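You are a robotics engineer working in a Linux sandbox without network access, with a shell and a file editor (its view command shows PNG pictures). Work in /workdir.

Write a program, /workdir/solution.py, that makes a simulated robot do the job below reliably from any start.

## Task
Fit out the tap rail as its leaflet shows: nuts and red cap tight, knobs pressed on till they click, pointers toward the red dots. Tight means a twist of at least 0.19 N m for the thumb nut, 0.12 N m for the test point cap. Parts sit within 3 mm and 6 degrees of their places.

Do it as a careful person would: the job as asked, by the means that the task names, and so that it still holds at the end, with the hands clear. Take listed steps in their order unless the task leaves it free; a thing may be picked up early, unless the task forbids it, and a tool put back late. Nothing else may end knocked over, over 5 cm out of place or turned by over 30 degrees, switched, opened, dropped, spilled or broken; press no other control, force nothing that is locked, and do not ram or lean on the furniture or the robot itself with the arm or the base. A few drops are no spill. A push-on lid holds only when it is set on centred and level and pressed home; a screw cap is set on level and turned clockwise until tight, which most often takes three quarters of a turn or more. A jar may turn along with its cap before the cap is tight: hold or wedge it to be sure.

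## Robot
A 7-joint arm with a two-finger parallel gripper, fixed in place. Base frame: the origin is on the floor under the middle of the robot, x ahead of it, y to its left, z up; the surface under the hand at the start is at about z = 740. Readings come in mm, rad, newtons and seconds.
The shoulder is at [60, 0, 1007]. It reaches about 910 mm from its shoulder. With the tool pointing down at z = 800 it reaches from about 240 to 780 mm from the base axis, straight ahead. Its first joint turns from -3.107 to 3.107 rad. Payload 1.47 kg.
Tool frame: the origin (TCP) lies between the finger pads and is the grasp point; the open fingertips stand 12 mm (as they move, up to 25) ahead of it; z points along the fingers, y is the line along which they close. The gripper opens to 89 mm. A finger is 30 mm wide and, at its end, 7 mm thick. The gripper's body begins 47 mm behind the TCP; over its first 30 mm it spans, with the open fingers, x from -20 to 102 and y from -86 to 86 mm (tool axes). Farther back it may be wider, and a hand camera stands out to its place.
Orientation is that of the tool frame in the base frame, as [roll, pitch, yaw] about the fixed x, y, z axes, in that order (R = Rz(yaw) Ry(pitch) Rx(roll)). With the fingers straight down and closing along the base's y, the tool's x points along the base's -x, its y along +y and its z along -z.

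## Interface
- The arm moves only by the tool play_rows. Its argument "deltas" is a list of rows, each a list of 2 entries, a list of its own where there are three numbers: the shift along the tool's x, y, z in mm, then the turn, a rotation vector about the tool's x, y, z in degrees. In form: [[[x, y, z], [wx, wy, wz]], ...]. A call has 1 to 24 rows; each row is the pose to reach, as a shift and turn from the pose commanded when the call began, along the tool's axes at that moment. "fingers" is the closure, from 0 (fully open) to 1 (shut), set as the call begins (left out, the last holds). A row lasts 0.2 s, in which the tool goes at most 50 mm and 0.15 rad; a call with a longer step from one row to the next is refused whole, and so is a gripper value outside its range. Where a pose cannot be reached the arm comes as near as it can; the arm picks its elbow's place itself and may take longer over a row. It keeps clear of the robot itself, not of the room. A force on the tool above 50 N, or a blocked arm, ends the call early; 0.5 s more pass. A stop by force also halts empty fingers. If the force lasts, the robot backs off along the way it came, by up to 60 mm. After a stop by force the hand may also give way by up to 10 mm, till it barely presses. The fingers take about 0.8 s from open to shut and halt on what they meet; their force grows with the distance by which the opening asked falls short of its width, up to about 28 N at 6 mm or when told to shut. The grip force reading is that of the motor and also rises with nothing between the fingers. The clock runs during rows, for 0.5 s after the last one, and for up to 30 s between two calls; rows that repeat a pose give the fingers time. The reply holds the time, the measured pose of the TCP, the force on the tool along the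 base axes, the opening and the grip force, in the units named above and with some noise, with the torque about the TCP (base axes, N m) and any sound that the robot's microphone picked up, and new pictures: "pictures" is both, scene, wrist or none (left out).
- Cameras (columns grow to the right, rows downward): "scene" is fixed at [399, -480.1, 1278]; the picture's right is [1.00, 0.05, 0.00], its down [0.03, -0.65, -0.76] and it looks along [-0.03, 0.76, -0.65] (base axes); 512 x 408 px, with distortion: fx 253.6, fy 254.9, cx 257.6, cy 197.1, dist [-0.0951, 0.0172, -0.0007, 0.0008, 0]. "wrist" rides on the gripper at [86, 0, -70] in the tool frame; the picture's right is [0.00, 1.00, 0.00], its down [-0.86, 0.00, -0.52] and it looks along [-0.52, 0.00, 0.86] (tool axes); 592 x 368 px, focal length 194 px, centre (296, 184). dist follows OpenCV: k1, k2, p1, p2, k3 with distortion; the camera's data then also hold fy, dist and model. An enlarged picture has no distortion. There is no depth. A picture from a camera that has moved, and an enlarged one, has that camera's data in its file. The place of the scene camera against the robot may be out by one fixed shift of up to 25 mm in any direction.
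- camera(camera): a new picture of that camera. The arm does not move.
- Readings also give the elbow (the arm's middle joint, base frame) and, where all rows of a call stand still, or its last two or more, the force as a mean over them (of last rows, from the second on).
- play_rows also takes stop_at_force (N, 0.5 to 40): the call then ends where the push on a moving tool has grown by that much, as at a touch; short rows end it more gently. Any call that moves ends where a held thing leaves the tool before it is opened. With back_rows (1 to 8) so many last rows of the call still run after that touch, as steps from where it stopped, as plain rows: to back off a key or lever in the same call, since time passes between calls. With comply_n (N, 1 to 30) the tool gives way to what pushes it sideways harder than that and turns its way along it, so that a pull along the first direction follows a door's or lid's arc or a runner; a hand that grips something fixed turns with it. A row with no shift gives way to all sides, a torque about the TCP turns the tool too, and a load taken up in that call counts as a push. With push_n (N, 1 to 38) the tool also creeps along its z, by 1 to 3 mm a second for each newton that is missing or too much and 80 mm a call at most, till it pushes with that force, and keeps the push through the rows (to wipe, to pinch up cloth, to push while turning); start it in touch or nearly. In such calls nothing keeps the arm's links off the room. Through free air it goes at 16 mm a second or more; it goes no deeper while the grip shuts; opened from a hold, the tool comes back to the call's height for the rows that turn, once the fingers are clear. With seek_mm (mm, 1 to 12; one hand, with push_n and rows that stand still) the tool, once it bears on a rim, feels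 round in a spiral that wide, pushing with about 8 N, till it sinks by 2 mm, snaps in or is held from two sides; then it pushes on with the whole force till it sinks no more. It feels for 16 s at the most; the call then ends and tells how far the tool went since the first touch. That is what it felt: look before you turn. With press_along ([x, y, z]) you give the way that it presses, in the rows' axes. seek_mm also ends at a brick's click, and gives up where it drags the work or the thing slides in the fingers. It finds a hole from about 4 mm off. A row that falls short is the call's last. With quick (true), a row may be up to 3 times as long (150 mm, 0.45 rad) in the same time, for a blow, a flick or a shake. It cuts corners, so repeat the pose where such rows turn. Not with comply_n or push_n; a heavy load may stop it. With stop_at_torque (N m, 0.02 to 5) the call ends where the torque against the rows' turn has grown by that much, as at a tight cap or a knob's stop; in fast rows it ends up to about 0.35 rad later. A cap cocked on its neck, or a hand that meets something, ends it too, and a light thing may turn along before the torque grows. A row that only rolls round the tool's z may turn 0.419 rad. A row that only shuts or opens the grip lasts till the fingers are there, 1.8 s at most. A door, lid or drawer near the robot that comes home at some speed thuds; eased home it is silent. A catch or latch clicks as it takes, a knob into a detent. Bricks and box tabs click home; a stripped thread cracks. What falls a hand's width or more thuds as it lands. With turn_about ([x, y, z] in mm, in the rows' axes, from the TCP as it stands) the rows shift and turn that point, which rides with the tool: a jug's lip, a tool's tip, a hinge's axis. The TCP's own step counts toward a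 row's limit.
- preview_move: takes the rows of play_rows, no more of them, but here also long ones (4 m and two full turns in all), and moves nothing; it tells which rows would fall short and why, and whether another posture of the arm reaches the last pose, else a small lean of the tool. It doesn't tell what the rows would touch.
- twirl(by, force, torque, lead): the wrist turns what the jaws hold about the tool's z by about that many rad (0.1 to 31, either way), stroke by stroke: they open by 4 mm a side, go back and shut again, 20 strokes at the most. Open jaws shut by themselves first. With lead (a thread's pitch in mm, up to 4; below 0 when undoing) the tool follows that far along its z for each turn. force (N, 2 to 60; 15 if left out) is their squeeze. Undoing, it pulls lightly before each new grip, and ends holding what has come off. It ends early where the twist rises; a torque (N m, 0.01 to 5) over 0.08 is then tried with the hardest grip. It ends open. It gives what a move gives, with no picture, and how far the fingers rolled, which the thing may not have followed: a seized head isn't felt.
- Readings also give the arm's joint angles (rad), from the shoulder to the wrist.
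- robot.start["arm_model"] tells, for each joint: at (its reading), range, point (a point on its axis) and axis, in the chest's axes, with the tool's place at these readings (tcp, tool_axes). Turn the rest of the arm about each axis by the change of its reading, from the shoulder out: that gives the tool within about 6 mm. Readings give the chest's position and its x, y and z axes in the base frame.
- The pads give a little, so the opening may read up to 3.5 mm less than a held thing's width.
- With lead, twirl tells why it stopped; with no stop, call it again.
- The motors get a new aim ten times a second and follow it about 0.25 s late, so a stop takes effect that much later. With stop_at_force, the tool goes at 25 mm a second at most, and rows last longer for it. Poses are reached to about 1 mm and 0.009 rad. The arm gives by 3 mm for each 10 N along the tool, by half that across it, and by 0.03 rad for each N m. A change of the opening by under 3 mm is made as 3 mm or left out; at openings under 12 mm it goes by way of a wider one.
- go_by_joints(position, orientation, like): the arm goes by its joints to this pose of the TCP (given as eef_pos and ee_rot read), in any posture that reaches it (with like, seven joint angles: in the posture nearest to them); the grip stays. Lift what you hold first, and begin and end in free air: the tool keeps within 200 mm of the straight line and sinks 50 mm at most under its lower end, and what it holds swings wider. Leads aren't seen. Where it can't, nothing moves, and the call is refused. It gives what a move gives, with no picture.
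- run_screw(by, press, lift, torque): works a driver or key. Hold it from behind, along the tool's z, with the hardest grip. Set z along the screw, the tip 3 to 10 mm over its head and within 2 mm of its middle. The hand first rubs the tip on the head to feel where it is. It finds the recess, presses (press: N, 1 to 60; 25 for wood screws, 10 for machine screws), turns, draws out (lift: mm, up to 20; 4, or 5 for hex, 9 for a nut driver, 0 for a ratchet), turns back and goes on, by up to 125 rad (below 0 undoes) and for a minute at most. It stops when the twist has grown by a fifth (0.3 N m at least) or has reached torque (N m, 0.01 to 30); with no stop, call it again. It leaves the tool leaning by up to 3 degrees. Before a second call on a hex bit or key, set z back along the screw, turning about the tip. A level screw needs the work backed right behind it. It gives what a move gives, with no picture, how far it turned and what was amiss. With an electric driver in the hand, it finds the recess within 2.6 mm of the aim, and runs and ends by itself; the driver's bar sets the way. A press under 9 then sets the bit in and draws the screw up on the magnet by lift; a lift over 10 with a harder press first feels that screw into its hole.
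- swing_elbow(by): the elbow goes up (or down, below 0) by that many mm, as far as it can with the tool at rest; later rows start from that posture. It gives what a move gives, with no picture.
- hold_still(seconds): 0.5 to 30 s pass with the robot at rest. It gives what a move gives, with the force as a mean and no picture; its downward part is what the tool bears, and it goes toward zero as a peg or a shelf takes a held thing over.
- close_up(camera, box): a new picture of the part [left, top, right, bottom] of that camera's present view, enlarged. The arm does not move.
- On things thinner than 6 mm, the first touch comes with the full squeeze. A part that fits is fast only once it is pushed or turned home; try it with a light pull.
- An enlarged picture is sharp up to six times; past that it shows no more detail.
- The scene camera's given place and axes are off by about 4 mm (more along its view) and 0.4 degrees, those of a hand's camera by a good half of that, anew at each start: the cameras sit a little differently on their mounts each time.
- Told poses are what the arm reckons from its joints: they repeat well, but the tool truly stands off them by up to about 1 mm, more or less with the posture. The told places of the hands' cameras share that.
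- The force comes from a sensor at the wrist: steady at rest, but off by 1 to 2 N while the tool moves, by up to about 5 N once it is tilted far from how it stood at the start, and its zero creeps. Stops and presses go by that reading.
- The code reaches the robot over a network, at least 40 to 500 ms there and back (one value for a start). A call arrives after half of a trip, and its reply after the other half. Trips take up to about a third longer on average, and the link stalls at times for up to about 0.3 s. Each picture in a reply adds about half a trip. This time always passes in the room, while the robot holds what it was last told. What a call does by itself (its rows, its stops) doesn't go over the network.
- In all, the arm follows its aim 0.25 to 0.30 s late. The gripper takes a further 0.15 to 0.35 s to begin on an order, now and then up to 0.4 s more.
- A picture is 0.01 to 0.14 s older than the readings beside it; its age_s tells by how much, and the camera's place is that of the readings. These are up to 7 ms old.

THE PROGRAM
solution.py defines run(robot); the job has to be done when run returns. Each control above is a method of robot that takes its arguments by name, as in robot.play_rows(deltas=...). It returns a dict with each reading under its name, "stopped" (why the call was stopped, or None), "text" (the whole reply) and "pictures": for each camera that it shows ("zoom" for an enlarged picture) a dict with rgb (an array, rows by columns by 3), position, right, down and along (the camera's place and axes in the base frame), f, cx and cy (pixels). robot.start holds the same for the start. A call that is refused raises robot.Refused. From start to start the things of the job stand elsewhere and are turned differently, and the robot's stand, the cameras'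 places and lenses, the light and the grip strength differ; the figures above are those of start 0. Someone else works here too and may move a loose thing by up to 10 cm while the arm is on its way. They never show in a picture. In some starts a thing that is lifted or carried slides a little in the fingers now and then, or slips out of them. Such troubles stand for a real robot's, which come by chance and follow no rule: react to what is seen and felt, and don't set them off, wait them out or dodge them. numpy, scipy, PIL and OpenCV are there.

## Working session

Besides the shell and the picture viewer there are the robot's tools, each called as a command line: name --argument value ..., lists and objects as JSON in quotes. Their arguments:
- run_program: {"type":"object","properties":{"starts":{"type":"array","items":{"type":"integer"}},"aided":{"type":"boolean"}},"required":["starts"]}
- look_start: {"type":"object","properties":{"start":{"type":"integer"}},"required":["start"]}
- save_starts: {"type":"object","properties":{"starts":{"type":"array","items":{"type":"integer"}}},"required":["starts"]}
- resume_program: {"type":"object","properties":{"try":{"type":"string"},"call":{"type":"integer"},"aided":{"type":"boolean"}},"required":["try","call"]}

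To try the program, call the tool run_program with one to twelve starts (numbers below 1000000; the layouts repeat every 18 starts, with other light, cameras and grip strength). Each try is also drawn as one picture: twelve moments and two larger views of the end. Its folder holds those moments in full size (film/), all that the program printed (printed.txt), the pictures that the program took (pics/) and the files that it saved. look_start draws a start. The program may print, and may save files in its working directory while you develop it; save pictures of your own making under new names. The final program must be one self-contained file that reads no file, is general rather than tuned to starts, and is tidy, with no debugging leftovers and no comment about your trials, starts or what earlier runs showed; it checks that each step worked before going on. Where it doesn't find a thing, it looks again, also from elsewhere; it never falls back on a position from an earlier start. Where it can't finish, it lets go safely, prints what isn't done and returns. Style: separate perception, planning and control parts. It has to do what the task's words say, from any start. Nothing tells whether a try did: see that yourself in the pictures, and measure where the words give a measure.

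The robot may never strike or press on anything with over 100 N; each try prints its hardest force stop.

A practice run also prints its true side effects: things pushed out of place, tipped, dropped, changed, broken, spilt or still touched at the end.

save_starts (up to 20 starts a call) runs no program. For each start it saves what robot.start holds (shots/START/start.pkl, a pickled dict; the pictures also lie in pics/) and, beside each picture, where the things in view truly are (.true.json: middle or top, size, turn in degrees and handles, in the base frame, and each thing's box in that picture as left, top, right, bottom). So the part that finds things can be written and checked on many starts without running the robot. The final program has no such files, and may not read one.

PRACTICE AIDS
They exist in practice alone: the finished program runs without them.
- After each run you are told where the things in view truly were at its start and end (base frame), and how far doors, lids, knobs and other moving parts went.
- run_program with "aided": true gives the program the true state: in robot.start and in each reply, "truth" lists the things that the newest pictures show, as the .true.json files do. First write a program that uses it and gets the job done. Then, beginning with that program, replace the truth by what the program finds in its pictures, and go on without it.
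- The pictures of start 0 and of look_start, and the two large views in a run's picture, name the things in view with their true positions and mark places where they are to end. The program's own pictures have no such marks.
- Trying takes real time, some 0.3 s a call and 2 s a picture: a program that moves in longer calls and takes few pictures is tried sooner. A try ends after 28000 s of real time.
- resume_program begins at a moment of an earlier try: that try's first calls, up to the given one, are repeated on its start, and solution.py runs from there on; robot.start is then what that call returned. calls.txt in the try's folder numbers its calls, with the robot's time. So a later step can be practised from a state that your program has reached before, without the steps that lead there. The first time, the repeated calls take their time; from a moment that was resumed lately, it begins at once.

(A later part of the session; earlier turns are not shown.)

```bash
cd /workdir; cat src/30_arm_model.py src/34_plans.py
```

```text
# =============================================================================
# Planning
# =============================================================================

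FULL_GAP = 88.8
CAMERA_IN_TOOL = np.array([86.0, 0.0, -70.0])


def tool_down(yaw, lean=0.0):
    """Tool axes with the camera toward yaw; a positive lean points the fingers that way too."""
    x = heading(yaw)
    return np.c_[x, np.cross(-UP, x), -UP] @ turn([0, lean, 0])


def tip_ahead(gap):
    """How far the fingertips stand ahead of the TCP; they swing on an arc."""
    return np.sqrt(53.0 ** 2 - ((gap - 19) / 2) ** 2) - 27.8


def tip_corners(gap):
    """The corners of the fingertips in the tool's frame: away from the camera, and toward it."""
    return np.array([(x, 0, tip_ahead(gap)) for x in (-15.0, 15.0)])


def hand_boxes(gap):
    """The hand as boxes (x from, x to, |y| from, |y| to, z of the front face) that reach back."""
    half, tip = gap / 2, tip_ahead(gap)
    elbow_y, elbow_z = np.interp(gap, [0, 22, 62, 89], [53, 63, 79, 87]), np.interp(
        gap, [0, 22, 40, 62, 89], [-37, -42, -47, -55, -66])
    boxes = [(-16, 16, half, half + 7, tip), (-9, 9, half, half + 14, tip - 9),
             (-15, 15, half - 2, half + 17, tip - 39), (-22, 32, 0, 51, -47), (-38, 38, 0, 51, -105),
             (-57, 0, 0, 18, -79), (72, 112, 0, 15, -65), (0, 80, 0, 12, -86), (-70, 70, 0, 70, -160)]
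    for share in np.arange(6) / 6:
        boxes.append((-8, 8, half, half + 18 + (share + 1 / 6) * (elbow_y - half - 18),
                      tip - 43 + share * (elbow_z - tip + 43)))
    return np.array(boxes, float)


def hand_clearance(points, tool, gap):
    """Least distance from the hand to these points, below zero where one lies inside it."""
    x, y, z = tool.to_local(points).T
    near = (abs(x) < 170) & (abs(y) < 150)
    if not near.any():
        return 60.0
    x, y, z = x[near, None], abs(y[near, None]), z[near, None]
    x0, x1, y0, y1, front = hand_boxes(gap).T
    outside = np.stack([np.maximum(x0 - x, x - x1), np.maximum(np.where(y0 > 0, y0 - y, -99), y - y1), z - front])
    distance = np.linalg.norm(np.maximum(outside, 0), axis=0) + np.minimum(outside.max(0), 0)
    return min(60.0, distance.min())


def blocks_sight(points, tool):
    """Whether any of these points on top of things stands between the hand's camera and the fingertips."""
    x, y, z = tool.to_local(points).T
    line = np.interp(x, [0, CAMERA_IN_TOOL[0]], [tip_ahead(30), CAMERA_IN_TOOL[2]])
    return ((x > 16) & (x < CAMERA_IN_TOOL[0] + 10) & (abs(y) < 15) & (z < line + 14)).any()


def finger_screen(gap):
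    """The fingers as a shape, to tell what they hide from the camera."""
    half, tip = gap / 2, tip_ahead(gap)
    solids = []
    for side in (-1, 1):
        for x, thick, back, front in ((16, 7, 40, 0), (9, 14, 45, 9), (15, 18, 70, 39)):
            y0, y1 = sorted((side * (half + 1), side * (half + thick)))
            solids.append(box(-x, x, y0, y1, tip - back, tip - front))
    return Shape(solids)


class Kinematics:
    """The arm as the robot describes it, kept in one upright posture."""

    EASY = np.array([(-2.9, 2.9), (-0.55, 1.9), (-1, 1), (0.62, 2.9), (-2.9, 2.9), (0.2, 2.9), (-2.9, 2.9)])
    WRIST = 247.0
    HOUSING = 80.0
    REACH = 717.0

    def __init__(self, start):
        model = start["arm_model"]
        chest = Pose(start["chest position"], np.transpose(start["chest axes"]))
        self.rest = np.array(model["at"])
        self.points = chest.to_world(model["point"])
        self.axes = unit(np.array(model["axis"]) @ chest.R.T)
        self.tool = tool_pose(start)
        self.shoulder = self.points[0]

    def bearing(self, point):
        return bearing_of(point - self.shoulder)

    def radius(self, point):
        return np.hypot(*(point - self.shoulder)[:2])

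    def stretch(self, tool):
        """How far the wrist is from the shoulder."""
        return np.linalg.norm(tool.p - self.WRIST * tool.R[:, 2] - self.shoulder)

    def above(self, tool, height):
        """The pose raised to a height, and drawn in or pushed out where the arm could not hold it there."""
        tool = tool.raised(max(0.0, height - tool.p[2]))
        outward = heading(self.bearing(tool.p - self.WRIST * tool.R[:, 2]))
        poses = [tool.shifted(shift * outward) for shift in sorted(range(-200, 151, 8), key=abs)]
        poses = [pose for pose in poses if self.stretch(pose) < self.REACH] or [tool]
        return next((pose for pose in poses if self.solve(pose) is not None), poses[0])

    def forward(self, joints):
        """The tool's pose, its Jacobian and the place of each joint."""
        link, points, axes = Pose(), [], []
        for point, axis, angle in zip(self.points, self.axes, joints - self.rest):
            points.append(link.to_world(point))
            axes.append(link.R @ axis)
            spin = turn(axis * angle)
            link = link @ Pose(point - spin @ point, spin)
        tool = link @ self.tool
        return tool, np.vstack([np.cross(axes, tool.p - np.array(points)).T, np.transpose(axes)]), points

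    def solve(self, goal):
        """Joint angles for a tool pose, or None where it is out of comfortable reach."""
        if self.stretch(goal) > self.REACH:
            return None
        bearing = self.bearing(goal.p - self.WRIST * goal.R[:, 2])
        joints = np.array([bearing, 0.3, 0, 1.5, 0, 1.3, wrap(bearing - goal.yaw)])
        for _ in range(25):
            tool, jacobian, _ = self.forward(joints)
            error = np.r_[(goal.p - tool.p) / 300, cv2.Rodrigues(goal.R @ tool.R.T)[0].ravel()]
            if abs(error).max() < 5e-4:
                joints[6] = wrap(joints[6])
                return joints if ((joints > self.EASY[:, 0]) & (joints < self.EASY[:, 1])).all() else None
            jacobian[:3] /= 300
            jacobian[:, 2] = 0
            step = jacobian.T @ np.linalg.solve(jacobian @ jacobian.T + 1e-4 * np.eye(6), error)
            joints = joints + step * min(1, 0.5 / abs(step).max())
        return None

    def wrist_is_clear(self, joints, points, level):
        """Whether the housing of the sixth joint stays over the bench and these points on top of things."""
        middle = self.forward(joints)[2][5]
        under = points[np.linalg.norm((points - middle)[:, :2], axis=1) < self.HOUSING]
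        return middle[2] - self.HOUSING > under[:, 2].max(initial=level + 10)

    def sweep(self, start, start_joints, goal, goal_joints):
        """Tool poses for rows that go round the shoulder and keep the wrist off its stop."""
        swing = wrap(self.bearing(goal.p) - self.bearing(start.p))
        roll = swing - (goal_joints[6] - start_joints[6])
        roll += wrap(goal.yaw - start.yaw - roll)
        lean = rotvec_of(turn(-UP * roll) @ goal.R @ start.R.T)
        count = int(max(abs(swing) * 750 + np.linalg.norm(goal.p - start.p), 350 * (abs(roll) + np.linalg.norm(lean))) / 45) + 1
        poses = []
        for share in np.arange(1, count + 1) / count:
            radius = (1 - share) * self.radius(start.p) + share * self.radius(goal.p)
            point = self.shoulder + radius * heading(self.bearing(start.p) + share * swing)
            point[2] = (1 - share) * start.p[2] + share * goal.p[2]
            poses.append(Pose(point, turn(UP * roll * share) @ turn(lean * share) @ start.R))
        return poses


def between(start, goal, step=40.0):
    """Tool poses for the rows of a straight move; none if there is no way to go."""
    spin = rotvec_of(goal.R @ start.R.T)
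    count = int(np.ceil(max(np.linalg.norm(goal.p - start.p) / step, np.linalg.norm(spin) / 0.13) - 1e-3))
    return [Pose(start.p + share * (goal.p - start.p), turn(share * spin) @ start.R)
            for share in np.arange(1, count + 1) / max(count, 1)]


def tool_pose(reading):
    return Pose(reading["eef_pos"], Rotation.from_euler("xyz", reading["ee_rot"]).as_matrix())


def viewpoint(target, axes, distance, sight):
    """The tool pose that puts the target this far from the camera, at the angle sight from the tool's z."""
    line = np.array([-np.sin(sight), 0, np.cos(sight)])
    return Pose(target - axes @ (CAMERA_IN_TOOL + distance * line), axes)


@dataclass(frozen=True)
class Grip:
    """A way to hold a kind of part."""

    width: float         # between the pads
    tips: float          # height of the fingertips over the part's foot
    room: float = 14.0   # how much wider the fingers open to take it
    turns: tuple = ()    # the tool's yaws in the part's frame; any if empty
    along: float = 0.0   # the grip's place on the part's x axis
    roll: float = 0.0    # a sideways lean for more reach, which the part takes on as it is gripped
    ask: float = 0.0     # the opening asked for to hold it
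    lean: float = 0.0    # of the fingers, toward the camera
    inset: float = 15.0  # from the corner of the fingertips that is away from the camera to the part's axis

    LET_GO = 7.0         # how much wider the fingers open to let go

    def tool(self, pose, yaw):
        """The tool's pose that holds a part which stands at this pose."""
        axes = tool_down(yaw, self.lean)
        tip = pose.to_world([self.along, 0, self.tips + self.inset * np.sin(self.lean)])
        return Pose(tip - axes @ [self.inset - 15, 0, tip_ahead(self.width)], axes)

    @property
    def rolled(self):
        """The roll about the fingertips, in the tool's frame."""
        tip, spin = tip_ahead(self.width) * UP, turn([self.roll, 0, 0])
        return Pose(tip - spin @ tip, spin)


ALONG, ACROSS = (0, np.pi), (np.pi / 2, -np.pi / 2)

# For each kind, the best grip first.  A seal is soft and is held lightly to stay round.
GRIPS = {CAPS: [Grip(23.2, 4), Grip(23.2, 4, 8)],
         SEALS: [Grip(17.5, 1.7, ask=16), Grip(17.5, 1.7, 8, ask=16)],
         TAPS: [Grip(7.8, 30, 18)],
         SWITCHES: [Grip(30.7, 4, 14, ACROSS), Grip(30.7, 4, 8, ACROSS), Grip(25.7, 5.5, 12, ALONG)],
         PANELS: [Grip(54, 2.8, 14, ALONG, along) for along in (5, -25, 35)]
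         + [Grip(54, 4.2, 12, ALONG, 5, roll * DEG) for roll in (-5, 5, -8, 8)],
         NUTS: [Grip(25.6, 4), Grip(25.6, 4, 8)],
         BEZELS: [Grip(36.6, 2, 12), Grip(36.6, 2, 8)],
         KNOBS: [Grip(33.6, 8), Grip(33.6, 8, 8)]}
# The band and the width by which a fallen tap is moved where its spindle cannot be reached.
TAP_FOOT = ((1, 11), 23.4)


@dataclass(eq=False)
class Move:
    """A way to take a part and to set it at a goal."""

    part: Part
    grip: Grip
    goal: Pose
    take: Pose
    leave: Pose


def turning_hold(part, grip, band, axes, spin, level, beside):
    """Where a hand with these axes best takes a band of a part that is then turned by spin and set down again.

    The fingers stay over the level and off the points beside the part.
    Returns (merit, tool pose, how far the part has to fall when let go), or None.
    """
    kind = part.kind
    band = part.pose.to_world(np.outer(np.arange(*band, 0.5), UP))
    corners = tip_corners(grip.width) @ axes.T
    way = unit(np.cross(axes[:, 1], UP))
    along, high = (a.reshape(-1, 1) for a in np.meshgrid(np.arange(-32, 32.1, 1.0), [1.2, 2.5, 4, 6, 9]))
    origins = band.mean(0) * [1, 1, 0] + along * way + (level + high) * UP - corners[corners[:, 2].argmin()]
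    x, _, z = np.moveaxis((band - origins[:, None]) @ axes, -1, 0)
    depth = tip_ahead(grip.width) - z
    held = 0.5 * np.clip(np.minimum(15 - abs(x), np.minimum(depth, 33 - depth)) / 2, 0, 1).sum(1)
    tips_low = ((origins[:, None] + corners) @ spin[2]).min(1)
    fall = np.maximum((part.surface @ spin[2]).min() - tips_low + 1, 0)
    merit = np.where(held > 2.5, 3 * np.sqrt(np.minimum(held, 16)) - 0.6 * fall, -np.inf)
    for i in np.argsort(-merit)[:min(120, np.isfinite(merit).sum())]:
        tool = Pose(origins[i], axes)
        if (hand_clearance(beside, tool, grip.width + grip.room) > 2
                and (kind is not TAPS or hand_clearance(part.surface[::3], tool, grip.width + 5) > 2.5)):
            return merit[i], tool, fall[i]
    return None


class Bench:
    """What is known of the things on the bench."""

    def __init__(self, rail):
        self.rail = rail
        self.fitted = []
        self.parts = []
        self.fallen = set()  # the kinds of which a part may have fallen over
        self.clutter = np.zeros((0, 3))
        self.bumps = []      # tool poses that the hand could not get to, or got no hold in

    @property
    def level(self):
        return self.rail.p[2]

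    @property
    def shelves(self):
        """The level faces of the rail on which a dropped part may stay."""
        return [BOARD] + [FITTED_PANEL] * any(seat.kind is PANELS for seat in self.fitted)

    def floor_under(self, part):
        """The height of what a part lies on."""
        floors = self.level + np.array([-0.4] + [shelf.z1 for shelf in self.shelves])
        return floors[abs(floors - part.surface[:, 2].min()).argmin()]

    def loose_kinds(self):
        return [kind for kind in KINDS if any(seat.kind is kind and seat not in self.fitted for seat in SEATS)]

    def parts_of(self, kind):
        return sorted((part for part in self.parts if part.kind is kind), key=lambda part: -part.score)

    def mark_fitted(self, seat):
        self.fitted.append(seat)
        self.parts, self.bumps = [part for part in self.parts if part.kind in self.loose_kinds()], []

    def forget(self, kind):
        self.parts, self.bumps = [part for part in self.parts if part.kind is not kind], []

    def bumped(self, tool):
        return any(np.hypot(*(bump.p - tool.p)[:2]) < 15 and np.trace(bump.R.T @ tool.R) > 2.8 for bump in self.bumps)

    def assembly(self):
        """The rail with what is fitted to it so far."""
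        return Shape(RAIL.solids + [solid for seat in self.fitted for solid in seat.kind.shape.placed(seat.pose)], 2.0)

    def obstacles(self, without=None):
        """Points on top of the rail and the parts."""
        things = [(RAIL, self.rail)] + [(seat.kind.shape, self.rail @ seat.pose) for seat in self.fitted]
        return np.vstack([pose.to_world(shape.surface) for shape, pose in things]
                         + [part.surface for part in self.parts if part is not without])


class Planner:
    """Chooses how the hand comes at things."""

    APPROACH = 80.0
    # Lean (degrees) and inset of a grip: plain, off centre for a part in a tight place, leaning for one far away.
    STANCES = ((0, 15), (0, 6), (0, 24), (14, 7), (22, 5), (30, 3), (38, 2), (46, 1))
    # As far as the hand can lean close to the bench, camera down and camera up.
    TURNING_LEANS = np.array([-32, -15, 0, 15, 30, 45, 60]) * DEG

    def __init__(self, kinematics, bench):
        self.kinematics, self.bench = kinematics, bench

    def merit(self, tool, gap, obstacles, wrist):
        """How well a tool pose suits; None where it would hit something known or is out of reach."""
        if self.kinematics.stretch(tool.raised(self.APPROACH)) > Kinematics.REACH or self.bench.bumped(tool):
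            return None
        clear = hand_clearance(obstacles, tool, gap)
        joints = self.kinematics.solve(tool) if clear > 1.5 else None
        if (joints is None or not self.kinematics.wrist_is_clear(joints, obstacles, self.bench.level)
                or self.kinematics.solve(tool.raised(self.APPROACH)) is None):
            return None
        return (min(clear, 10) + 0.4 * min(hand_clearance(self.bench.clutter, tool, gap), 8)
                - 1.2 * abs(joints[6] - wrist) - 7 * blocks_sight(obstacles, tool))

    def holds(self, grip, pose, room, without=None, roll=Pose(), wrist=0.0):
        """The ways to hold a part at a pose, as {index of the yaw: (merit, tool pose)}."""
        obstacles = self.bench.obstacles(without)
        obstacles = obstacles[np.linalg.norm((obstacles - pose.p)[:, :2], axis=1) < 200 + 200 * grip.lean]
        tools = [grip.tool(pose, pose.yaw + t) @ roll for t in grip.turns or np.arange(0, 360, 10) * DEG]
        merits = [self.merit(tool, grip.width + room, obstacles, wrist) for tool in tools]
        return {i: (merit, tool) for i, (merit, tool) in enumerate(zip(merits, tools)) if merit is not None}

    def transfer(self, part, goal, lean=0, inset=15):
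        """The best move of a part to a goal, or None.  A threaded part is left with room to turn the wrist."""
        keyed, wrist = part.kind.period > np.pi, -1.2 * (part.kind in TIGHT)
        for grip in GRIPS[part.kind]:
            grip = replace(grip, lean=lean * DEG, inset=inset)
            takes = self.holds(grip, part.pose, grip.room, part, grip.rolled)
            leaves = self.holds(grip, goal, Grip.LET_GO, part, wrist=wrist) if takes else {}
            pairs = [(takes[i][0] + 1.5 * leaves[j][0], i, j) for i in takes for j in leaves if i == j or not keyed]
            if pairs:
                _, i, j = max(pairs)
                return Move(part, grip, goal, takes[i][1], leaves[j][1])
        return None

    def at_seat(self, seat):
        """The best tool pose for working on a part that is on its pin."""
        holds = self.holds(GRIPS[seat.kind][0], self.bench.rail @ seat.pose, Grip.LET_GO)
        return max(holds.values(), key=lambda hold: hold[0])[1]

    def free_spots(self, part):
        """Roomy places in easy reach where a part may be set down, best first."""
        points = Plan(self.bench.rail, (-300, 301), (-260, -60), 15.0).points.reshape(-1, 3)
        taken = cKDTree(np.vstack([self.bench.obstacles(part), self.bench.clutter])[:, :2])
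        spine = np.outer(np.arange(-115, 126, 30) if part.kind is PANELS else [0], self.bench.rail.R[:, 0])
        room = taken.query((points[:, None] + spine)[..., :2])[0].min(1) - part.kind.radius
        radii = np.array([self.kinematics.radius(point) for point in points])
        merit = np.minimum(room, 45 if part.stands else 70) - 0.02 * np.linalg.norm(points - part.pose.p, axis=1)
        spots = []
        for i in np.argsort(-merit):
            if room[i] > 12 and 330 < radii[i] < 640 and all(np.linalg.norm(points[i] - s.p) > 40 for s in spots):
                swing = self.kinematics.bearing(points[i]) - self.kinematics.bearing(part.pose.p)
                spots.append(Pose.upright(points[i], self.bench.rail.yaw if len(spine) > 1 else part.pose.yaw + swing))
        return spots[:4]

    def relocation(self, part):
        """A move that makes a part handier: nearer to upright if it has fallen over, else to a better place."""
        if not part.stands:
            return self.turning(part, True) or self.turning(part, False)
        spots = self.free_spots(part)
        moves = (self.transfer(part, spot, *stance) for stance in self.STANCES for spot in spots)
        return next(filter(None, moves), None)

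    def turning_takes(self, part, upward, obstacles):
        """The ways to take a fallen part, as (merit, grip, tool pose, the turn it is given, its fall), best first.

        The fingers close along a level hinge, and the hand leans about it.  That turns a part by a quarter
        at most: one that lies on its top is laid on its edge first.
        """
        kind, tilt = part.kind, part.pose.tilt
        if tilt < 135 * DEG:
            hinges, wanted, spare = [unit(np.cross(part.pose.R[:, 2], UP))], tilt, kind.steady * DEG
        else:
            hinges = [heading(part.pose.yaw + a * DEG) for a in range(0, 180, 20 if kind.turned else 90)]
            wanted, spare = 92 * DEG, 8 * DEG
        takes, beside, floor = [], obstacles[part.distance(obstacles) < 30], self.bench.floor_under(part) + 0.4
        bands = [(kind.band, GRIPS[kind][0].width)] + [TAP_FOOT] * (kind is TAPS and not upward)
        for (band, width), hinge, side, lean in product(bands, hinges, (1, -1), self.TURNING_LEANS):
            angle = upward * abs(np.clip(lean + side * wanted, *self.TURNING_LEANS[[0, -1]]) - lean)
            if upward and wanted - angle > max(spare, wanted - 91 * DEG):
                continue
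            width = np.ptp(part.surface @ hinge) if kind is SWITCHES else width
            grip, spin = replace(GRIPS[kind][0], width=width), turn(hinge * angle)
            axes = tool_down(bearing_of(side * hinge) + np.pi / 2, lean)
            hold = turning_hold(part, grip, band, axes, spin, floor, beside)
            merit = hold and self.merit(hold[1], grip.width + grip.room, obstacles, 0.0)
            if merit is not None:
                takes.append((merit + 2 * hold[0] + 8 * angle - 2 * abs(lean), grip, hold[1], spin, hold[2]))
        return sorted(takes, key=lambda take: -take[0])

    def turning(self, part, upward):
        """A move that sets a fallen part down in a roomy place, turned upward or as it lay.

        Unless it then stands, it is laid so that the next move can turn it on.
        """
        spots, known = self.free_spots(part), self.bench.obstacles(part)
        obstacles = np.vstack([known, self.bench.clutter])
        for _, grip, take, spin, fall in self.turning_takes(part, upward, obstacles if upward else known)[:4]:
            moves = []
            for spot, yaw in product(spots, np.arange(0, 360, 24) * DEG):
                laid = Part(part.kind, at_rest(part.kind, turn(UP * yaw) @ spin @ part.pose.R, spot.p))
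                leave = laid.pose.raised(fall) @ part.pose.inverse() @ take
                merit = self.merit(leave, grip.width + Grip.LET_GO, obstacles, 0.0)
                if merit is not None and laid.pose.tilt > 40 * DEG:
                    onward = self.turning_takes(laid, True, obstacles)
                    merit = merit + onward[0][0] if onward else None
                if merit is not None:
                    moves.append((merit, Move(part, grip, laid.pose, take, leave)))
            if moves:
                return max(moves, key=lambda move: move[0])[1]
        return None

    def next_move(self, kind, goal):
        """Takes a part of this kind to the goal, else makes one handier, else takes away what stands beside it."""
        parts = sorted(self.bench.parts_of(kind), key=lambda part: not part.stands)
        beside = [other for part in parts for other in self.bench.parts
                  if other is not part and other.distance(part.middle) < 60]
        moves = chain((self.transfer(part, goal) for part in parts if part.stands),
                      map(self.relocation, parts + beside))
        return next(filter(None, moves), None)

    def viewpoint(self, target, distance, side=0, slant=0):
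        """A reachable tool pose that looks down on a point, turned by about side and slanting by slant degrees."""
        for yaw in side + np.array([0, 30, -30, 60, -60]):
            for lean in np.array([18, 10, 26, 0, 34, -10, 42]) - slant:
                axes = tool_down(self.bench.rail.yaw + np.pi / 2 + yaw * DEG, lean * DEG)
                tool = viewpoint(target, axes, distance, 18 * DEG)
                if self.kinematics.solve(tool) is not None:
                    return tool
        return None
```

```bash
cd /workdir; cat src/40_arm.py src/42_scout.py
```

```text
# =============================================================================
# Control
# =============================================================================


class Setback(Exception):
    """A step did not work; it may be tried again."""


def spin_by(angle):
    """A turn about the tool's z; above zero it is clockwise as seen from above."""
    return Pose.upright([0, 0, 0], angle)


class Arm:
    """Moves the robot and keeps track of its readings and of the pose that it was last told."""

    GIVE = np.array([0.15, 0.15, 0.3])

    def __init__(self, robot):
        self.robot = robot
        self.kinematics = Kinematics(robot.start)
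        self.aim = tool_pose(robot.start)
        self.tare = np.zeros(3)
        self.clicks = 0
        self.take(robot.start)

    @staticmethod
    def only_slipped(stopped):
        """Whether a call was stopped by no more than a change in the grip, as when a soft part gives."""
        return "left the tool" in (stopped or "")

    def take(self, reading):
        """Notes a reading and keeps the commanded pose in step with it.  Returns why the call stopped, or None."""
        self.reading, self.pose, self.still = reading, tool_pose(reading), False
        self.gap, self.squeeze = reading["finger_gap"], reading["gripper_force"]
        self.joints = np.array(reading["joint angles"])
        self.force = np.array(reading.get("mean force", reading["ft_force"]), float) - self.tare
        self.clicks += any(sound in str(reading.get("heard")) for sound in ("snap", "click"))
        load = self.force if np.linalg.norm(self.force) > 2.5 else np.zeros(3)
        unloaded = self.pose.p - self.pose.R @ (self.GIVE * (self.pose.R.T @ load))
        askew = np.clip(rotvec_of(self.aim.R @ self.pose.R.T), -0.006, 0.006)
        self.aim = Pose(unloaded + np.clip(self.aim.p - unloaded, -0.7, 0.7), turn(askew) @ self.pose.R)
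        return reading.get("stopped")

    def follow(self, poses, **options):
        """Runs through these tool poses, one a row.  Returns why it was stopped, or None."""
        for first in range(0, len(poses), 24):
            batch = poses[first:first + 24]
            moves = [self.aim.inverse() @ pose for pose in batch]
            try:
                reading = self.robot.play_rows(
                    deltas=[[move.p.tolist(), np.degrees(rotvec_of(move.R)).tolist()] for move in moves], **options)
            except self.robot.Refused as refusal:
                raise Setback(f"a move was refused: {refusal}") from refusal
            self.aim = batch[-1]
            if self.take(reading):
                return reading["stopped"]
        return None

    def go(self, poses):
        """Follows a path through free air to its end."""
        stopped = self.follow(poses)
        if not stopped and poses and np.linalg.norm(self.pose.p - poses[-1].p) > 1.5:
            stopped = self.follow(between(self.aim, poses[-1], 25))
        if stopped or poses and np.linalg.norm(self.pose.p - poses[-1].p) > 5:
            raise Setback(f"the arm did not arrive: {stopped or 'out of reach'}")

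    def line(self, goal, step=35.0):
        self.go(between(self.aim, goal, step))

    def feel(self, goal, step, force=4.0):
        """Goes straight toward a pose, step mm a row.  Returns whether it met something."""
        gap = self.gap
        for _ in range(4):
            stopped = self.follow(between(self.aim, goal, step), stop_at_force=force)
            if not self.only_slipped(stopped):
                break
            if self.gap < gap - 3:
                raise Setback("it has slipped out of the fingers")
        return bool(stopped)

    def posture(self, goal):
        joints = self.kinematics.solve(goal)
        if joints is None:
            raise Setback("a pose is out of reach")
        return joints

    def swing(self, goal):
        """Goes to a pose by the joints, high over the bench."""
        joints = self.posture(goal)
        try:
            reading = self.robot.go_by_joints(position=goal.p.tolist(), like=joints.tolist(),
                                              orientation=Rotation.from_matrix(goal.R).as_euler("xyz").tolist())
        except self.robot.Refused:
            self.go(self.kinematics.sweep(self.aim, self.joints, goal, joints))
            return
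        self.aim = goal
        if self.take(reading):
            raise Setback(f"the arm did not arrive: {reading['stopped']}")

    def rest(self, rows=3, **options):
        stopped = self.follow([self.aim] * rows, **options)
        self.still = True
        return stopped

    def settle(self):
        if not self.still:
            self.rest(1)

    def zero_force(self):
        self.rest()
        self.tare = self.tare + self.force
        self.force = np.zeros(3)

    def set_gap(self, gap):
        self.rest(2, fingers=float(np.clip(1 - gap / FULL_GAP, 0, 1)))

    def press(self, force, floor, till_click=False):
        """Pushes straight down in short steps till the tool bears this force, then eases off.

        It also ends at the height floor.  Returns the height that was reached.
        """
        clicks, start, told = self.clicks, self.pose.p, np.zeros(3)
        for _ in range(30):
            missing = force - self.force[2]
            if missing < 1.5 or self.pose.p[2] < floor or till_click and self.clicks > clicks:
                break
            step = self.GIVE * self.force * [1, 1, 0] - UP * np.clip(0.55 * missing, 1.2, 3.5)
            stopped = self.follow([self.aim.shifted(step * share) for share in (0.5, 1, 1, 1)])
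            if stopped and not self.only_slipped(stopped):
                return self.pose.p[2]
            start, told = (self.pose.p, np.zeros(3)) if stopped else (start, told + step)
        reached = self.pose.p
        self.follow(between(self.aim, self.aim.shifted(reached - start - told), 4.0))
        return reached[2]

    def twirl(self, by, torque, lead):
        stopped = self.take(self.robot.twirl(by=by, force=15, torque=torque, lead=lead))
        return stopped, abs(self.reading.get("fingers rolled", by))

    def twist(self, torque):
        """Grips and turns on in small steps till this torque resists.  Returns the most that was borne."""
        def felt(angle):
            self.follow([self.aim @ spin_by(angle)] * 2)
            return self.reading["ft_torque"][2]

        zero = np.mean([felt(0) for _ in range(4)])
        self.set_gap(0)
        twists, most = [felt(2 * DEG) - zero for _ in range(2)], 0.0
        while most < torque and len(twists) < 16:
            twists.append(felt(1.5 * DEG) - zero)
            most = max(most, np.mean(twists[-3:]))
        return most


class HandCamera:
    """Takes pictures with the wrist camera.  Its pose is reckoned from the arm's readings."""

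    def __init__(self, robot, arm):
        self.robot, self.arm = robot, arm
        self.whole = View(robot.start["pictures"]["wrist"])
        self.mount = arm.pose.inverse() @ self.whole.camera

    def look(self, target, zoom):
        """A picture enlarged about a point, taken at rest."""
        self.arm.settle()
        camera = self.arm.pose @ self.mount
        local = camera.to_local(target)
        middle = self.whole.centre + self.whole.f * local[:2] / max(local[2], 1.0)
        size = self.whole.size / zoom
        corner = np.clip(middle - size / 2, 0, self.whole.size - size)
        picture = self.robot.close_up(camera="wrist", box=np.r_[corner, corner + size].tolist())["pictures"]["zoom"]
        view = View(picture, camera, self.arm.pose)
        view.screens = [(finger_screen(self.arm.gap), view.tool)]
        return view


class Scout:
    """Finds the rail and keeps track of what lies on the bench."""

    BENCH_GUESS = 740.0
    HIGH = 210.0
    # Turn and lean of the tool (degrees), distance, angle of sight and aim along the rail.
    CALIBRATION_VIEWS = ((0, 0, 170, 10, 0), (0, -20, 170, 30, 0), (60, 0, 140, 30, -35), (130, 0, 150, 25, -35),
                         (90, 25, 200, 20, 35), (0, 10, 320, 18, 0), (-60, 0, 140, 30, 35), (-130, 0, 150, 25, 35),
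                         (-90, -20, 200, 25, -35))
    # Turn of the hand (degrees) and the places, in the rail's frame, that each survey looks at.
    SURVEYS = ((0, [(-290, 85), (0, 85), (290, 85), (290, -170), (0, -170), (-290, -170)]),
               (60, [(-400, -30), (-150, 130), (130, 130), (380, 60), (380, -200), (130, -130), (-130, -130),
                     (-380, -250)]))
    # Turn and slant of the hand (degrees) for the looks at a part that may have fallen over.
    ALL_ROUND = ((0, 0), (0, 35), (-110, 35), (110, 35))

    def __init__(self, robot, arm):
        self.arm, self.camera = arm, HandCamera(robot, arm)
        self.scene = View(robot.start["pictures"]["scene"])
        self.bench = self.planner = self.wood = None
        self.misses = []  # the spots that were examined in vain since a part was last dropped

    @property
    def finder(self):
        return PartFinder(self.bench.rail, self.bench.assembly(), self.wood)

    def prepare(self):
        """Measures the rail and the camera's mount, then looks for the parts."""
        rail = self.find_rail()
        error, rail, misfit = calibrate(self.calibration_views(rail), rail)
        if misfit > 0.6:
            raise Setback("the rail could not be measured")
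        self.camera.mount = self.camera.mount @ error
        self.bench = Bench(rail)
        self.planner = Planner(self.arm.kinematics, self.bench)
        views = self.survey(0)
        self.bench.clutter = self.finder.clutter(views, self.bench.parts)

    def find_rail(self):
        """Looks from above where the scene picture or the last look shows something like it, and straight ahead."""
        kinematics = self.arm.kinematics
        start = np.r_[self.arm.pose.p[:2], self.BENCH_GUESS]
        ahead = kinematics.bearing(start)
        guesses, visited = guess_rails(self.scene, start, 4), []
        guesses.insert(2, Pose.upright(550 * heading(ahead) + UP * self.BENCH_GUESS, ahead + np.pi / 2))
        while guesses and len(visited) < 12:
            guess = guesses.pop(0)
            yaw = guess.yaw + np.pi / 2
            yaw += np.pi * (np.cos(yaw - kinematics.bearing(guess.p)) < 0)
            tool = viewpoint(guess.p, tool_down(yaw, 18 * DEG), 350, 18 * DEG)
            if (not 350 < kinematics.radius(guess.p) < 720 or kinematics.solve(tool) is None
                    or any(np.linalg.norm(guess.p - place) < 35 for place in visited)):
                continue
            self.arm.swing(tool)
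            visited.append(guess.p)
            score, rail = fit_rail(self.camera.look(guess.p, 1.6), guess)
            if score > 0.4:
                return rail
            guesses = guess_rails(self.camera.look(guess.p, 1.0), guess.p, 1) + guesses
        raise Setback("the rail was not found")

    def calibration_views(self, rail):
        views = []
        for yaw, lean, distance, sight, x in self.CALIBRATION_VIEWS:
            target = rail.to_world([x, 0, 50])
            tool = viewpoint(target, tool_down(rail.yaw + np.pi / 2 + yaw * DEG, lean * DEG), distance, sight * DEG)
            tool.p[2] = max(tool.p[2], rail.p[2] + 165)
            if self.arm.kinematics.solve(tool) is not None:
                self.arm.swing(tool)
                views.append(self.camera.look(target, max(2.6, distance / 80)))
        return views

    def rise(self):
        self.arm.line(self.arm.kinematics.above(self.arm.aim, self.bench.level + self.HIGH))

    def look_down(self, target, zoom, side=0, slant=0):
        """A view of a point from high over the bench, or None where the arm cannot get there."""
        tool = self.planner.viewpoint(target, 340, side, slant)
        if tool is None:
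            return None
        self.rise()
        self.arm.swing(tool)
        view = self.camera.look(target, zoom)
        view.screens.append((self.bench.assembly(), self.bench.rail))
        return view

    def survey(self, number):
        """Looks over the whole bench for standing parts.  Returns the views."""
        side, places = self.SURVEYS[number]
        views = list(filter(None, (self.look_down(self.bench.rail.to_world([x, y, 0]), 1.8, side) for x, y in places)))
        self.wood = wood_tint([view.rgb[::4, ::4] for view in views])
        self.bench.parts = self.finder.update(self.bench.parts, self.bench.loose_kinds(), views)
        return views

    def examine(self, kind, point, strictness=1.0):
        """Looks at a spot from all sides.  Returns whether a part of this kind lies on it, whichever way up."""
        views = list(filter(None, (self.look_down(point + kind.core, 5, *way) for way in self.ALL_ROUND)))
        part = self.finder.examine(kind, views, point) if views else Part(kind, Pose())
        if part.score < strictness * kind.sure:
            return False
        self.bench.parts = [part] + [other for other in self.bench.parts if not (
            other.kind is kind and other.overlaps(part) or np.linalg.norm(other.middle - part.middle) < 10)]
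        return True

    def examine_oddities(self, kind, views, near=None):
        """Examines what stands out in the views, the likeliest first, till a part of this kind is found."""
        def misses(point):
            return sum(np.linalg.norm(point - other) < 12 for other in self.misses)

        finder, oddities = self.finder, []
        for view in views:
            oddities += finder.oddities(kind, view, self.bench.parts)
            for shelf in self.bench.shelves:
                oddities += finder.perches(kind, view, shelf, self.bench.parts)
        oddities = [(score - (0 if near is None else np.hypot(*(point - near)[:2]) / 400), point)
                    for score, point in oddities]
        for _ in range(min(5, len(oddities))):
            _, point = max(oddities, key=lambda oddity: oddity[0] - misses(oddity[1]))
            if self.examine(kind, point):
                return
            self.misses.append(point)

    def recover(self, kind, point):
        """Looks for a part that was dropped or tipped over near a point, and for what it has pushed aside."""
        self.bench.fallen.add(kind)
        self.misses = []
        point = np.r_[point[:2], self.bench.level]
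        view = self.look_down(point, 1.8)
        if view is None:
            return
        kinds = [PANELS]
        if kind is not PANELS:
            self.examine_oddities(kind, [view], point)
            kinds = [other for other in self.bench.loose_kinds() if other not in (kind, PANELS)]
        self.bench.parts = self.finder.update(self.bench.parts, kinds, [view])

    def knows(self, kind):
        """Whether a part of this kind is known.  Where one may have fallen over, each is seen from all sides first."""
        bench = self.bench
        for part in bench.parts_of(kind) if kind in bench.fallen and kind.rests else ():
            if not (part.examined or self.examine(kind, np.r_[part.middle[:2], bench.floor_under(part)], 0.8)):
                bench.parts = [other for other in bench.parts if other is not part]
        return bool(bench.parts_of(kind))

    def search(self, kind):
        """Looks again, and from elsewhere, till a part of this kind is known."""
        for number, (side, _) in enumerate(self.SURVEYS):
            if self.knows(kind):
                return
            views = self.survey(number)
            if not self.knows(kind) and kind.rests:
                close = [self.look_down(self.bench.rail.to_world([x, 0, 50]), 2.4, side) for x in (-80, 100)]
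                self.examine_oddities(kind, views + list(filter(None, close)))
        if not self.knows(kind):
            raise Setback(f"no {kind.name} was found")

    def look_at(self, part):
        """Looks at a part from close by.  Returns the view, and the part as it is now or None."""
        kind, bench = part.kind, self.bench
        view = self.camera.look(part.middle, 1.2 if kind is PANELS else 2.4)
        if part.stands:
            bench.parts = self.finder.update(bench.parts, [k for k in bench.loose_kinds() if k is not PANELS], [view])
        else:
            score, pose = refine([view], kind.shape, part.pose, np.array([2, 2, 0, 0, 0, 0.05]), blur=6)
            bench.parts += [Part(kind, pose, score, True)] * int(score > 0.8 * kind.sure)
        if part in bench.parts:
            bench.parts.remove(part)
        return view, next((new for new in bench.parts_of(kind)
                           if new.stands == part.stands and part.overlaps(new)), None)
```

```bash
cd /workdir; cat src/43_handler.py src/44_job.py
```

```text
class Handler:
    """Picks parts up, carries them and sets them down."""

    CRUISE = 135.0

    def __init__(self, scout):
        self.scout, self.arm, self.camera = scout, scout.arm, scout.camera
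        self.bench, self.planner = scout.bench, scout.planner
        self.move = None       # the move of the part in the hand
        self.in_hand = Pose()  # that part's pose in the tool's frame

    def hang(self, tool):
        """How far the fingers, or what they hold, reach below the TCP."""
        points = tip_corners(self.arm.gap)
        if self.move is not None:
            points = np.vstack([points, self.in_hand.to_world(self.move.part.kind.shape.surface)])
        return -(points @ tool.R[2]).min()

    def travel(self, goal):
        """Rises, goes over everything on the bench and comes down on a pose.  One that fails is not planned again."""
        arm, kinematics = self.arm, self.arm.kinematics
        try:
            if self.move is None and (arm.aim.tilt < 170 * DEG or max(abs(arm.joints[[2, 4]])) > 0.7):
                self.scout.rise()
                arm.swing(kinematics.above(goal, arm.aim.p[2]))
            height = self.bench.level + self.CRUISE + max(self.hang(arm.aim), self.hang(goal))
            up, over = kinematics.above(arm.aim, height), kinematics.above(goal, height)
            path = kinematics.sweep(up, arm.joints, over, arm.posture(over))
            arm.go(between(arm.aim, up, 30) + path + between(over, goal, 30))
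        except Setback as setback:
            if not arm.only_slipped(str(setback)):
                self.bench.bumps.append(goal)
            raise

    def fetch(self, kind, goal):
        """Ends with a part of this kind in the hand, held so that it can be set at the goal."""
        for _ in range(10):
            self.scout.search(kind)
            move = self.planner.next_move(kind, goal)
            if move is None:
                self.bench.forget(kind)
                raise Setback(f"no {kind.name} can be gripped")
            if self.pick(move):
                if move.goal is goal:
                    return
                self.put_down(move.leave)
        raise Setback(f"no {kind.name} could be picked up")

    def pick(self, move):
        """Takes the part of a move.  Returns False where it is not as it was thought to be."""
        part, grip, kind = move.part, move.grip, move.part.kind
        self.travel(move.take.raised(Planner.APPROACH))
        self.arm.set_gap(grip.width + grip.room)
        self.arm.zero_force()
        view, seen = self.scout.look_at(part)
        if seen is None:
            return False
        period = kind.period if part.stands else 2 * np.pi
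        turned = wrap(rotvec_of(seen.pose.R @ part.pose.R.T)[2], period) if period else 0.0
        height = self.bench.floor_under(part) if part.stands else part.pose.p[2]
        seen.pose = Pose([*seen.pose.p[:2], height], turn(UP * turned) @ part.pose.R)
        take = seen.pose @ part.pose.inverse() @ move.take
        if (np.linalg.norm(seen.pose.p - part.pose.p) > 6 or abs(turned) > 8 * DEG
                or hand_clearance(self.bench.obstacles(seen), take, grip.width + grip.room) < 0.5):
            return False
        self.grasp(replace(move, part=seen, take=take), [view])
        return True

    def grasp(self, move, views):
        """Comes down round a part, makes sure that it is between the fingers, grips and lifts it."""
        arm, part, grip, kind = self.arm, move.part, move.grip, move.part.kind
        if arm.feel(move.take, 4.5, 5) and arm.pose.p[2] > move.take.p[2] + 2:
            part.examined = False
            self.bench.fallen.add(kind)
            self.bench.bumps.append(move.take)
            raise Setback(f"the fingers met something over the {kind.name}")
        pose = self.see_between_fingers(part, views)
        bears = self.close(grip)
        self.bench.parts = [other for other in self.bench.parts if other is not part]
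        self.move, self.in_hand = move, grip.rolled @ arm.pose.inverse() @ pose
        self.in_hand.p[1] = 0.0
        if not (bears and self.grips()):
            self.let_go(0)
            self.bench.bumps.append(move.take)
            self.scout.recover(kind, part.middle)
            raise Setback(f"the fingers did not close on the {kind.name} as they should")
        if arm.feel(move.take.raised(10), 5, 40):
            self.let_go(Planner.APPROACH)
            raise Setback(f"the {kind.name} does not come away")
        arm.line(move.take.raised(Planner.APPROACH), 15)
        if arm.squeeze < 0.25:
            raise Setback(f"the {kind.name} has not come along")

    def close(self, grip):
        """Shuts the fingers; on a soft part no farther than till they bear on it.  Returns whether they do."""
        for tighter in (0, 0.8, 1.6) if grip.ask else (0,):
            if tighter:
                self.arm.set_gap(grip.width + grip.room)
            self.arm.set_gap(grip.ask - tighter)
            self.arm.rest(2)
            if self.arm.squeeze > 0.45:
                return True
        return False

    def see_between_fingers(self, part, views):
        """The pose of the part that the open fingers stand round, as far as the camera can see it."""
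        kind = part.kind
        low = self.camera.look(part.middle, {PANELS: 1.2, TAPS: 2.6}.get(kind, 3.5))
        if views and not self.scout.finder.in_sight(part.middle, low):
            return part.pose
        slack = np.array([2, 2, 2, 0, 0, 0 if kind.turned and part.stands else 0.05])
        score, pose = refine(views + [low], kind.shape, part.pose, slack, blur=8)
        if min(score, refine([low], kind.shape, pose, np.array([1, 1, 0, 0, 0, 0]))[0]) < 0.6 * kind.sure:
            raise Setback(f"the {kind.name} is not between the fingers")
        return pose

    def grips(self):
        """Whether the opening is that of the part which should be in the hand."""
        return -3.5 < self.arm.gap - self.move.grip.width < 2.0

    def check_held(self, view):
        """Measures where the part sits between the fingers."""
        kind, expected = self.move.part.kind, view.tool @ self.in_hand
        score, pose = sight_held(view, kind, expected)
        if not self.grips() or score < 0.6 * kind.sure or np.linalg.norm(pose.p - expected.p) > 1.8:
            raise Setback(f"the {kind.name} has moved in the fingers")
        self.in_hand = view.tool.inverse() @ pose

    def tool_for(self, goal, near):
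        """The tool's pose, close to near, that has the held part at the goal."""
        kind, part = self.move.part.kind, near @ self.in_hand
        spin = wrap(goal.yaw - part.yaw, kind.period) if kind.period else 0.0
        upright = Pose.upright(goal.p, part.yaw + spin)
        return upright @ self.in_hand.inverse()

    def put_down(self, tool):
        """Sets the held part on the bench, with the tool at about this pose."""
        arm, part = self.arm, self.move.part
        self.travel(tool.raised(40))
        arm.zero_force()
        arm.feel(tool.raised(8), 5, 3) or arm.feel(tool.raised(-3), 1.2, 3)
        if arm.pose.p[2] > tool.p[2] + 8:
            raise Setback("the place for setting a part down is taken")
        placed = Part(part.kind, arm.pose @ self.in_hand, 1.0)
        self.let_go(placed.surface[:, 2].max() - self.bench.level + 15)
        if part.stands:
            self.bench.parts.append(replace(placed, pose=Pose.upright(placed.pose.p, placed.pose.yaw)))
        else:
            self.scout.recover(part.kind, placed.middle)

    def let_go(self, rise):
        self.arm.set_gap(max(self.arm.gap, self.move.grip.width) + Grip.LET_GO)
        self.move = None
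        self.arm.line(self.arm.aim.raised(rise), 12)

    def holds_something(self):
        """Whether anything is left in the hand.  Round a soft part the fingers would not close, so it is looked for."""
        grip, kind = self.move.grip, self.move.part.kind
        self.arm.rest(8)
        if not grip.ask:
            return self.arm.gap > 0.5 * grip.width
        points = (self.arm.pose @ self.in_hand).to_world(kind.shape.surface)
        view = self.camera.look(points.mean(0), 3)
        return has_colour(view.colours(points), kind.colour, self.scout.wood).mean() > 0.25

    def back_off(self):
        """Lifts the hand gently after a setback and empties it.  What does not come along is let go."""
        if self.arm.feel(self.arm.aim.raised(45), 4.5, 25):
            self.move = None
            self.arm.set_gap(self.arm.gap + Grip.LET_GO)
            self.arm.feel(self.arm.aim.raised(45), 4.5, 25)
        if self.move is not None:
            self.empty_hand()

    def empty_hand(self):
        """Puts back what is still in the hand, or looks for what has fallen out of it."""
        move = self.move
        if not self.holds_something():
            self.let_go(0)
            self.scout.recover(move.part.kind, self.arm.pose.p)
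        elif move.part.surface[:, 2].min() < self.bench.level + 5 and not move.grip.roll:
            self.put_down(move.take)
        else:
            spots = self.planner.free_spots(move.part)
            if not spots:
                raise Setback("there is no room to set a part down")
            self.put_down(spots[0] @ move.part.pose.inverse() @ move.take @ move.grip.rolled.inverse())


class Fitter:
    """Fits one part after another to the rail, and checks each."""

    ATTEMPTS = 8
    # The push (N) that gets a held part on to its pin.
    PUSH = {CAPS: 5, NUTS: 5, KNOBS: 24}

    def __init__(self, handler):
        self.handler, self.arm, self.camera = handler, handler.arm, handler.camera
        self.bench, self.planner = handler.bench, handler.planner
        self.rail = self.bench.rail  # as it showed at the present seat
        self.visited = False         # whether a part may be on the present pin
        self.clicks = 0              # how many had been heard when the present seat was begun

    def complete(self, seat):
        """Fits a seat's part, trying again after a setback."""
        self.rail, self.visited, self.clicks = self.bench.rail, False, self.arm.clicks
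        for attempt in range(self.ATTEMPTS):
            try:
                if attempt:
                    self.handler.back_off()
                self.fit(seat)
                self.bench.mark_fitted(seat)
                return
            except Setback as setback:
                print(f"{seat.name}: {setback}")
        raise Setback(f"the {seat.name} could not be fitted")

    def fit(self, seat):
        kind, handler = seat.kind, self.handler
        tool, found = None, None
        if self.visited or kind in self.bench.fallen:
            tool = self.planner.at_seat(seat)
            handler.travel(tool.raised(seat.depth + 25))
            self.arm.set_gap(GRIPS[kind][0].width + Grip.LET_GO)
            found = self.inspect(seat)
        if found is None:
            handler.fetch(kind, self.bench.rail @ seat.pose)
        elif self.askew(seat, found) or kind not in (CAPS, NUTS, SEALS, KNOBS) and not self.is_home(seat, found):
            self.take_off(seat, found)
        if handler.move is not None:
            tool = self.align(seat)
            found = self.insert(seat, tool)
            if kind is KNOBS:
                found = self.inspect(seat)
                if found is None or self.askew(seat, found):
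                    raise Setback("it does not point to its dot")
        if kind in TIGHT:
            self.screw_down(seat, tool, found)
        elif kind in (SEALS, KNOBS):
            self.press_home(seat, tool)
        found = self.inspect(seat)
        if found is None or not self.is_home(seat, found):
            raise Setback("it is not in its place")

    def inspect(self, seat):
        """The pose, in the rail's frame, of the part on a seat's pin; None if none shows."""
        kind = seat.kind
        view = self.camera.look(self.rail.to_world([seat.x, 0, seat.z + kind.face]), 1.3 if kind is PANELS else 3)
        view.screens.append((self.bench.assembly(), self.rail))
        score, pose = sight_seated(view, seat, self.rail)
        if score > 0.7 * kind.sure:
            return pose
        score, pose = sight_cocked(view, seat, self.rail) if kind is SEALS else (0.0, None)
        return pose if score > kind.sure else None

    @staticmethod
    def askew(seat, pose):
        return seat.kind.period > 0 and abs(wrap(pose.yaw, seat.kind.period)) > 4 * DEG

    def is_home(self, seat, pose):
        """Whether a part shows in its place.  A twist or a click has told more than a picture can."""
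        allowed = 3.6 if seat.kind in (CAPS, NUTS, KNOBS) else 2.4
        return abs(pose.p[2] - seat.z) < allowed and not self.askew(seat, pose)

    def take_off(self, seat, found):
        """Lifts a part that sits badly off its pin again."""
        part = Part(seat.kind, self.rail @ found)
        move = self.planner.transfer(part, self.rail @ seat.pose)
        if move is None:
            raise Setback("it sits badly and cannot be gripped")
        self.handler.travel(move.take.raised(seat.depth + 25))
        self.arm.set_gap(move.grip.width + move.grip.room)
        self.handler.grasp(move, [])
        self.clicks = self.arm.clicks

    def align(self, seat):
        """Brings the held part just over its pin.  Returns the tool's pose that has the part home."""
        arm, handler, kind = self.arm, self.handler, seat.kind
        tool = handler.tool_for(self.rail @ seat.pose, handler.move.leave)
        target, views = self.rail.to_world([seat.x, 0, seat.entry + 8]), []
        self.visited = True
        if kind is PANELS:
            handler.travel(tool.raised(seat.depth + 20))
        else:
            handler.travel(tool.raised(seat.depth + 69))
            views.append(self.camera.look(target, 3))
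            arm.line(tool.raised(seat.depth + 14), 15)
        views.append(self.camera.look(target, 1.3 if kind is PANELS else 3))
        handler.check_held(views[-1])
        if kind is not PANELS:
            for view in views:
                view.screens.append((kind.shape, view.tool @ handler.in_hand))
            self.rail = sight_pin(views, self.bench.assembly(), seat.pin, self.bench.rail)
        return handler.tool_for(self.rail @ seat.pose, tool)

    def insert(self, seat, home):
        """Lowers the held part on to its pin and lets go.  Returns its pose in the rail's frame."""
        arm, kind = self.arm, seat.kind
        arm.line(home.raised(seat.depth + 3))
        arm.zero_force()
        near = home.raised(max(-3, seat.depth - 6))
        arm.feel(near, 1.2, 3 if kind is SEALS else 4) or arm.feel(home.raised(-4), 2.5)
        enough = home.p[2] + (seat.depth - 2.5 if kind in TIGHT else min(8, seat.depth - 4))
        if kind in TIGHT:
            self.start_thread()
        elif kind is not SEALS and arm.pose.p[2] > enough:
            arm.press(self.PUSH.get(kind, 8), home.p[2] + 2)
        if kind is not SEALS and arm.pose.p[2] > enough:
            self.feel_for_pin(seat, home)
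            if arm.pose.p[2] > enough:
                raise Setback("it does not go on to its pin")
        found = self.rail.inverse() @ arm.pose @ self.handler.in_hand
        self.handler.let_go(0 if kind in TIGHT else 25)
        return found

    def feel_for_pin(self, seat, home):
        arm = self.arm
        arm.rest(6, push_n=max(8, 0.7 * self.PUSH.get(seat.kind, 8)), seek_mm=4)
        if seat.kind in TIGHT:
            self.start_thread()
        else:
            arm.feel(home.raised(-4), 2.5)

    def start_thread(self):
        """Turns the held part a third of a turn under a light push, so that its thread takes."""
        arm = self.arm
        arm.rest(5, push_n=5)
        for _ in range(3):
            if arm.joints[6] < 1.9:
                arm.follow([arm.aim @ spin_by(0.15 * i) for i in range(1, 7)], push_n=5)

    def screw_down(self, seat, tool, found):
        """Runs a threaded part down and proves that it is tight."""
        arm, needed = self.arm, TIGHT[seat.kind]
        open_gap = GRIPS[seat.kind][0].width + Grip.LET_GO
        if arm.pose.p[2] > tool.p[2] + found.p[2] - seat.z + 5:
            arm.feel(tool.raised(found.p[2] - seat.z), 4)
        turned, stopped = 0.0, None
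        while not stopped and turned < 70:
            stopped, rolled = arm.twirl(20, needed + 0.075, 1.0)
            turned += max(rolled, 5)
        for _ in range(3):
            borne = arm.twist(needed + 0.06) if stopped and "twist" in stopped else 0.0
            arm.set_gap(open_gap)
            if borne > needed + 0.025:
                break
            arm.line(arm.aim @ spin_by(-35 * DEG))
        arm.line(arm.aim.raised(25), 12)
        if borne <= needed + 0.025:
            raise Setback(f"it did not come tight: {stopped}")

    def press_home(self, seat, tool):
        """Presses on a part's top with the fingertips: astride the nipple for a seal, shut for a knob."""
        arm, kind = self.arm, seat.kind
        gap = 11.0 if kind is SEALS else 6.0
        home = Pose(self.rail.to_world([seat.x, 0, seat.z + kind.height + tip_ahead(gap)]), tool.R)
        arm.line(home.raised(seat.depth + 6))
        arm.set_gap(gap)
        arm.zero_force()
        arm.feel(home.raised(-3), 2.0)
        if kind is SEALS:
            if arm.press(26, home.p[2] - 2) > home.p[2] + 1.3:
                arm.press(43, home.p[2] + 0.3)
        elif arm.clicks == self.clicks:
            arm.press(46, home.p[2] - 3, till_click=True)
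        if kind is KNOBS:
            arm.line(home.raised(25), 12)
        arm.set_gap(GRIPS[kind][0].width + Grip.LET_GO)  # round a nipple, they may have closed on it
        arm.line(home.raised(25), 12)
        if kind is KNOBS and arm.clicks == self.clicks:
            raise Setback("it has not clicked")


def run(robot):
    scout = Scout(robot, Arm(robot))
    handler = None
    try:
        scout.prepare()
        handler = Handler(scout)
        fitter = Fitter(handler)
        for seat in SEATS:
            fitter.complete(seat)
    except Setback as setback:
        print(f"Stopped: {setback}.")
    if handler is not None:
        for step in (handler.back_off, scout.rise):
            try:
                step()
            except Setback as setback:
                print(f"While clearing the hand: {setback}.")
    missing = [seat.name for seat in SEATS if scout.bench is None or seat not in scout.bench.fitted]
    print("Not done: " + "; ".join(missing) if missing else "The tap rail is fitted out.")
```

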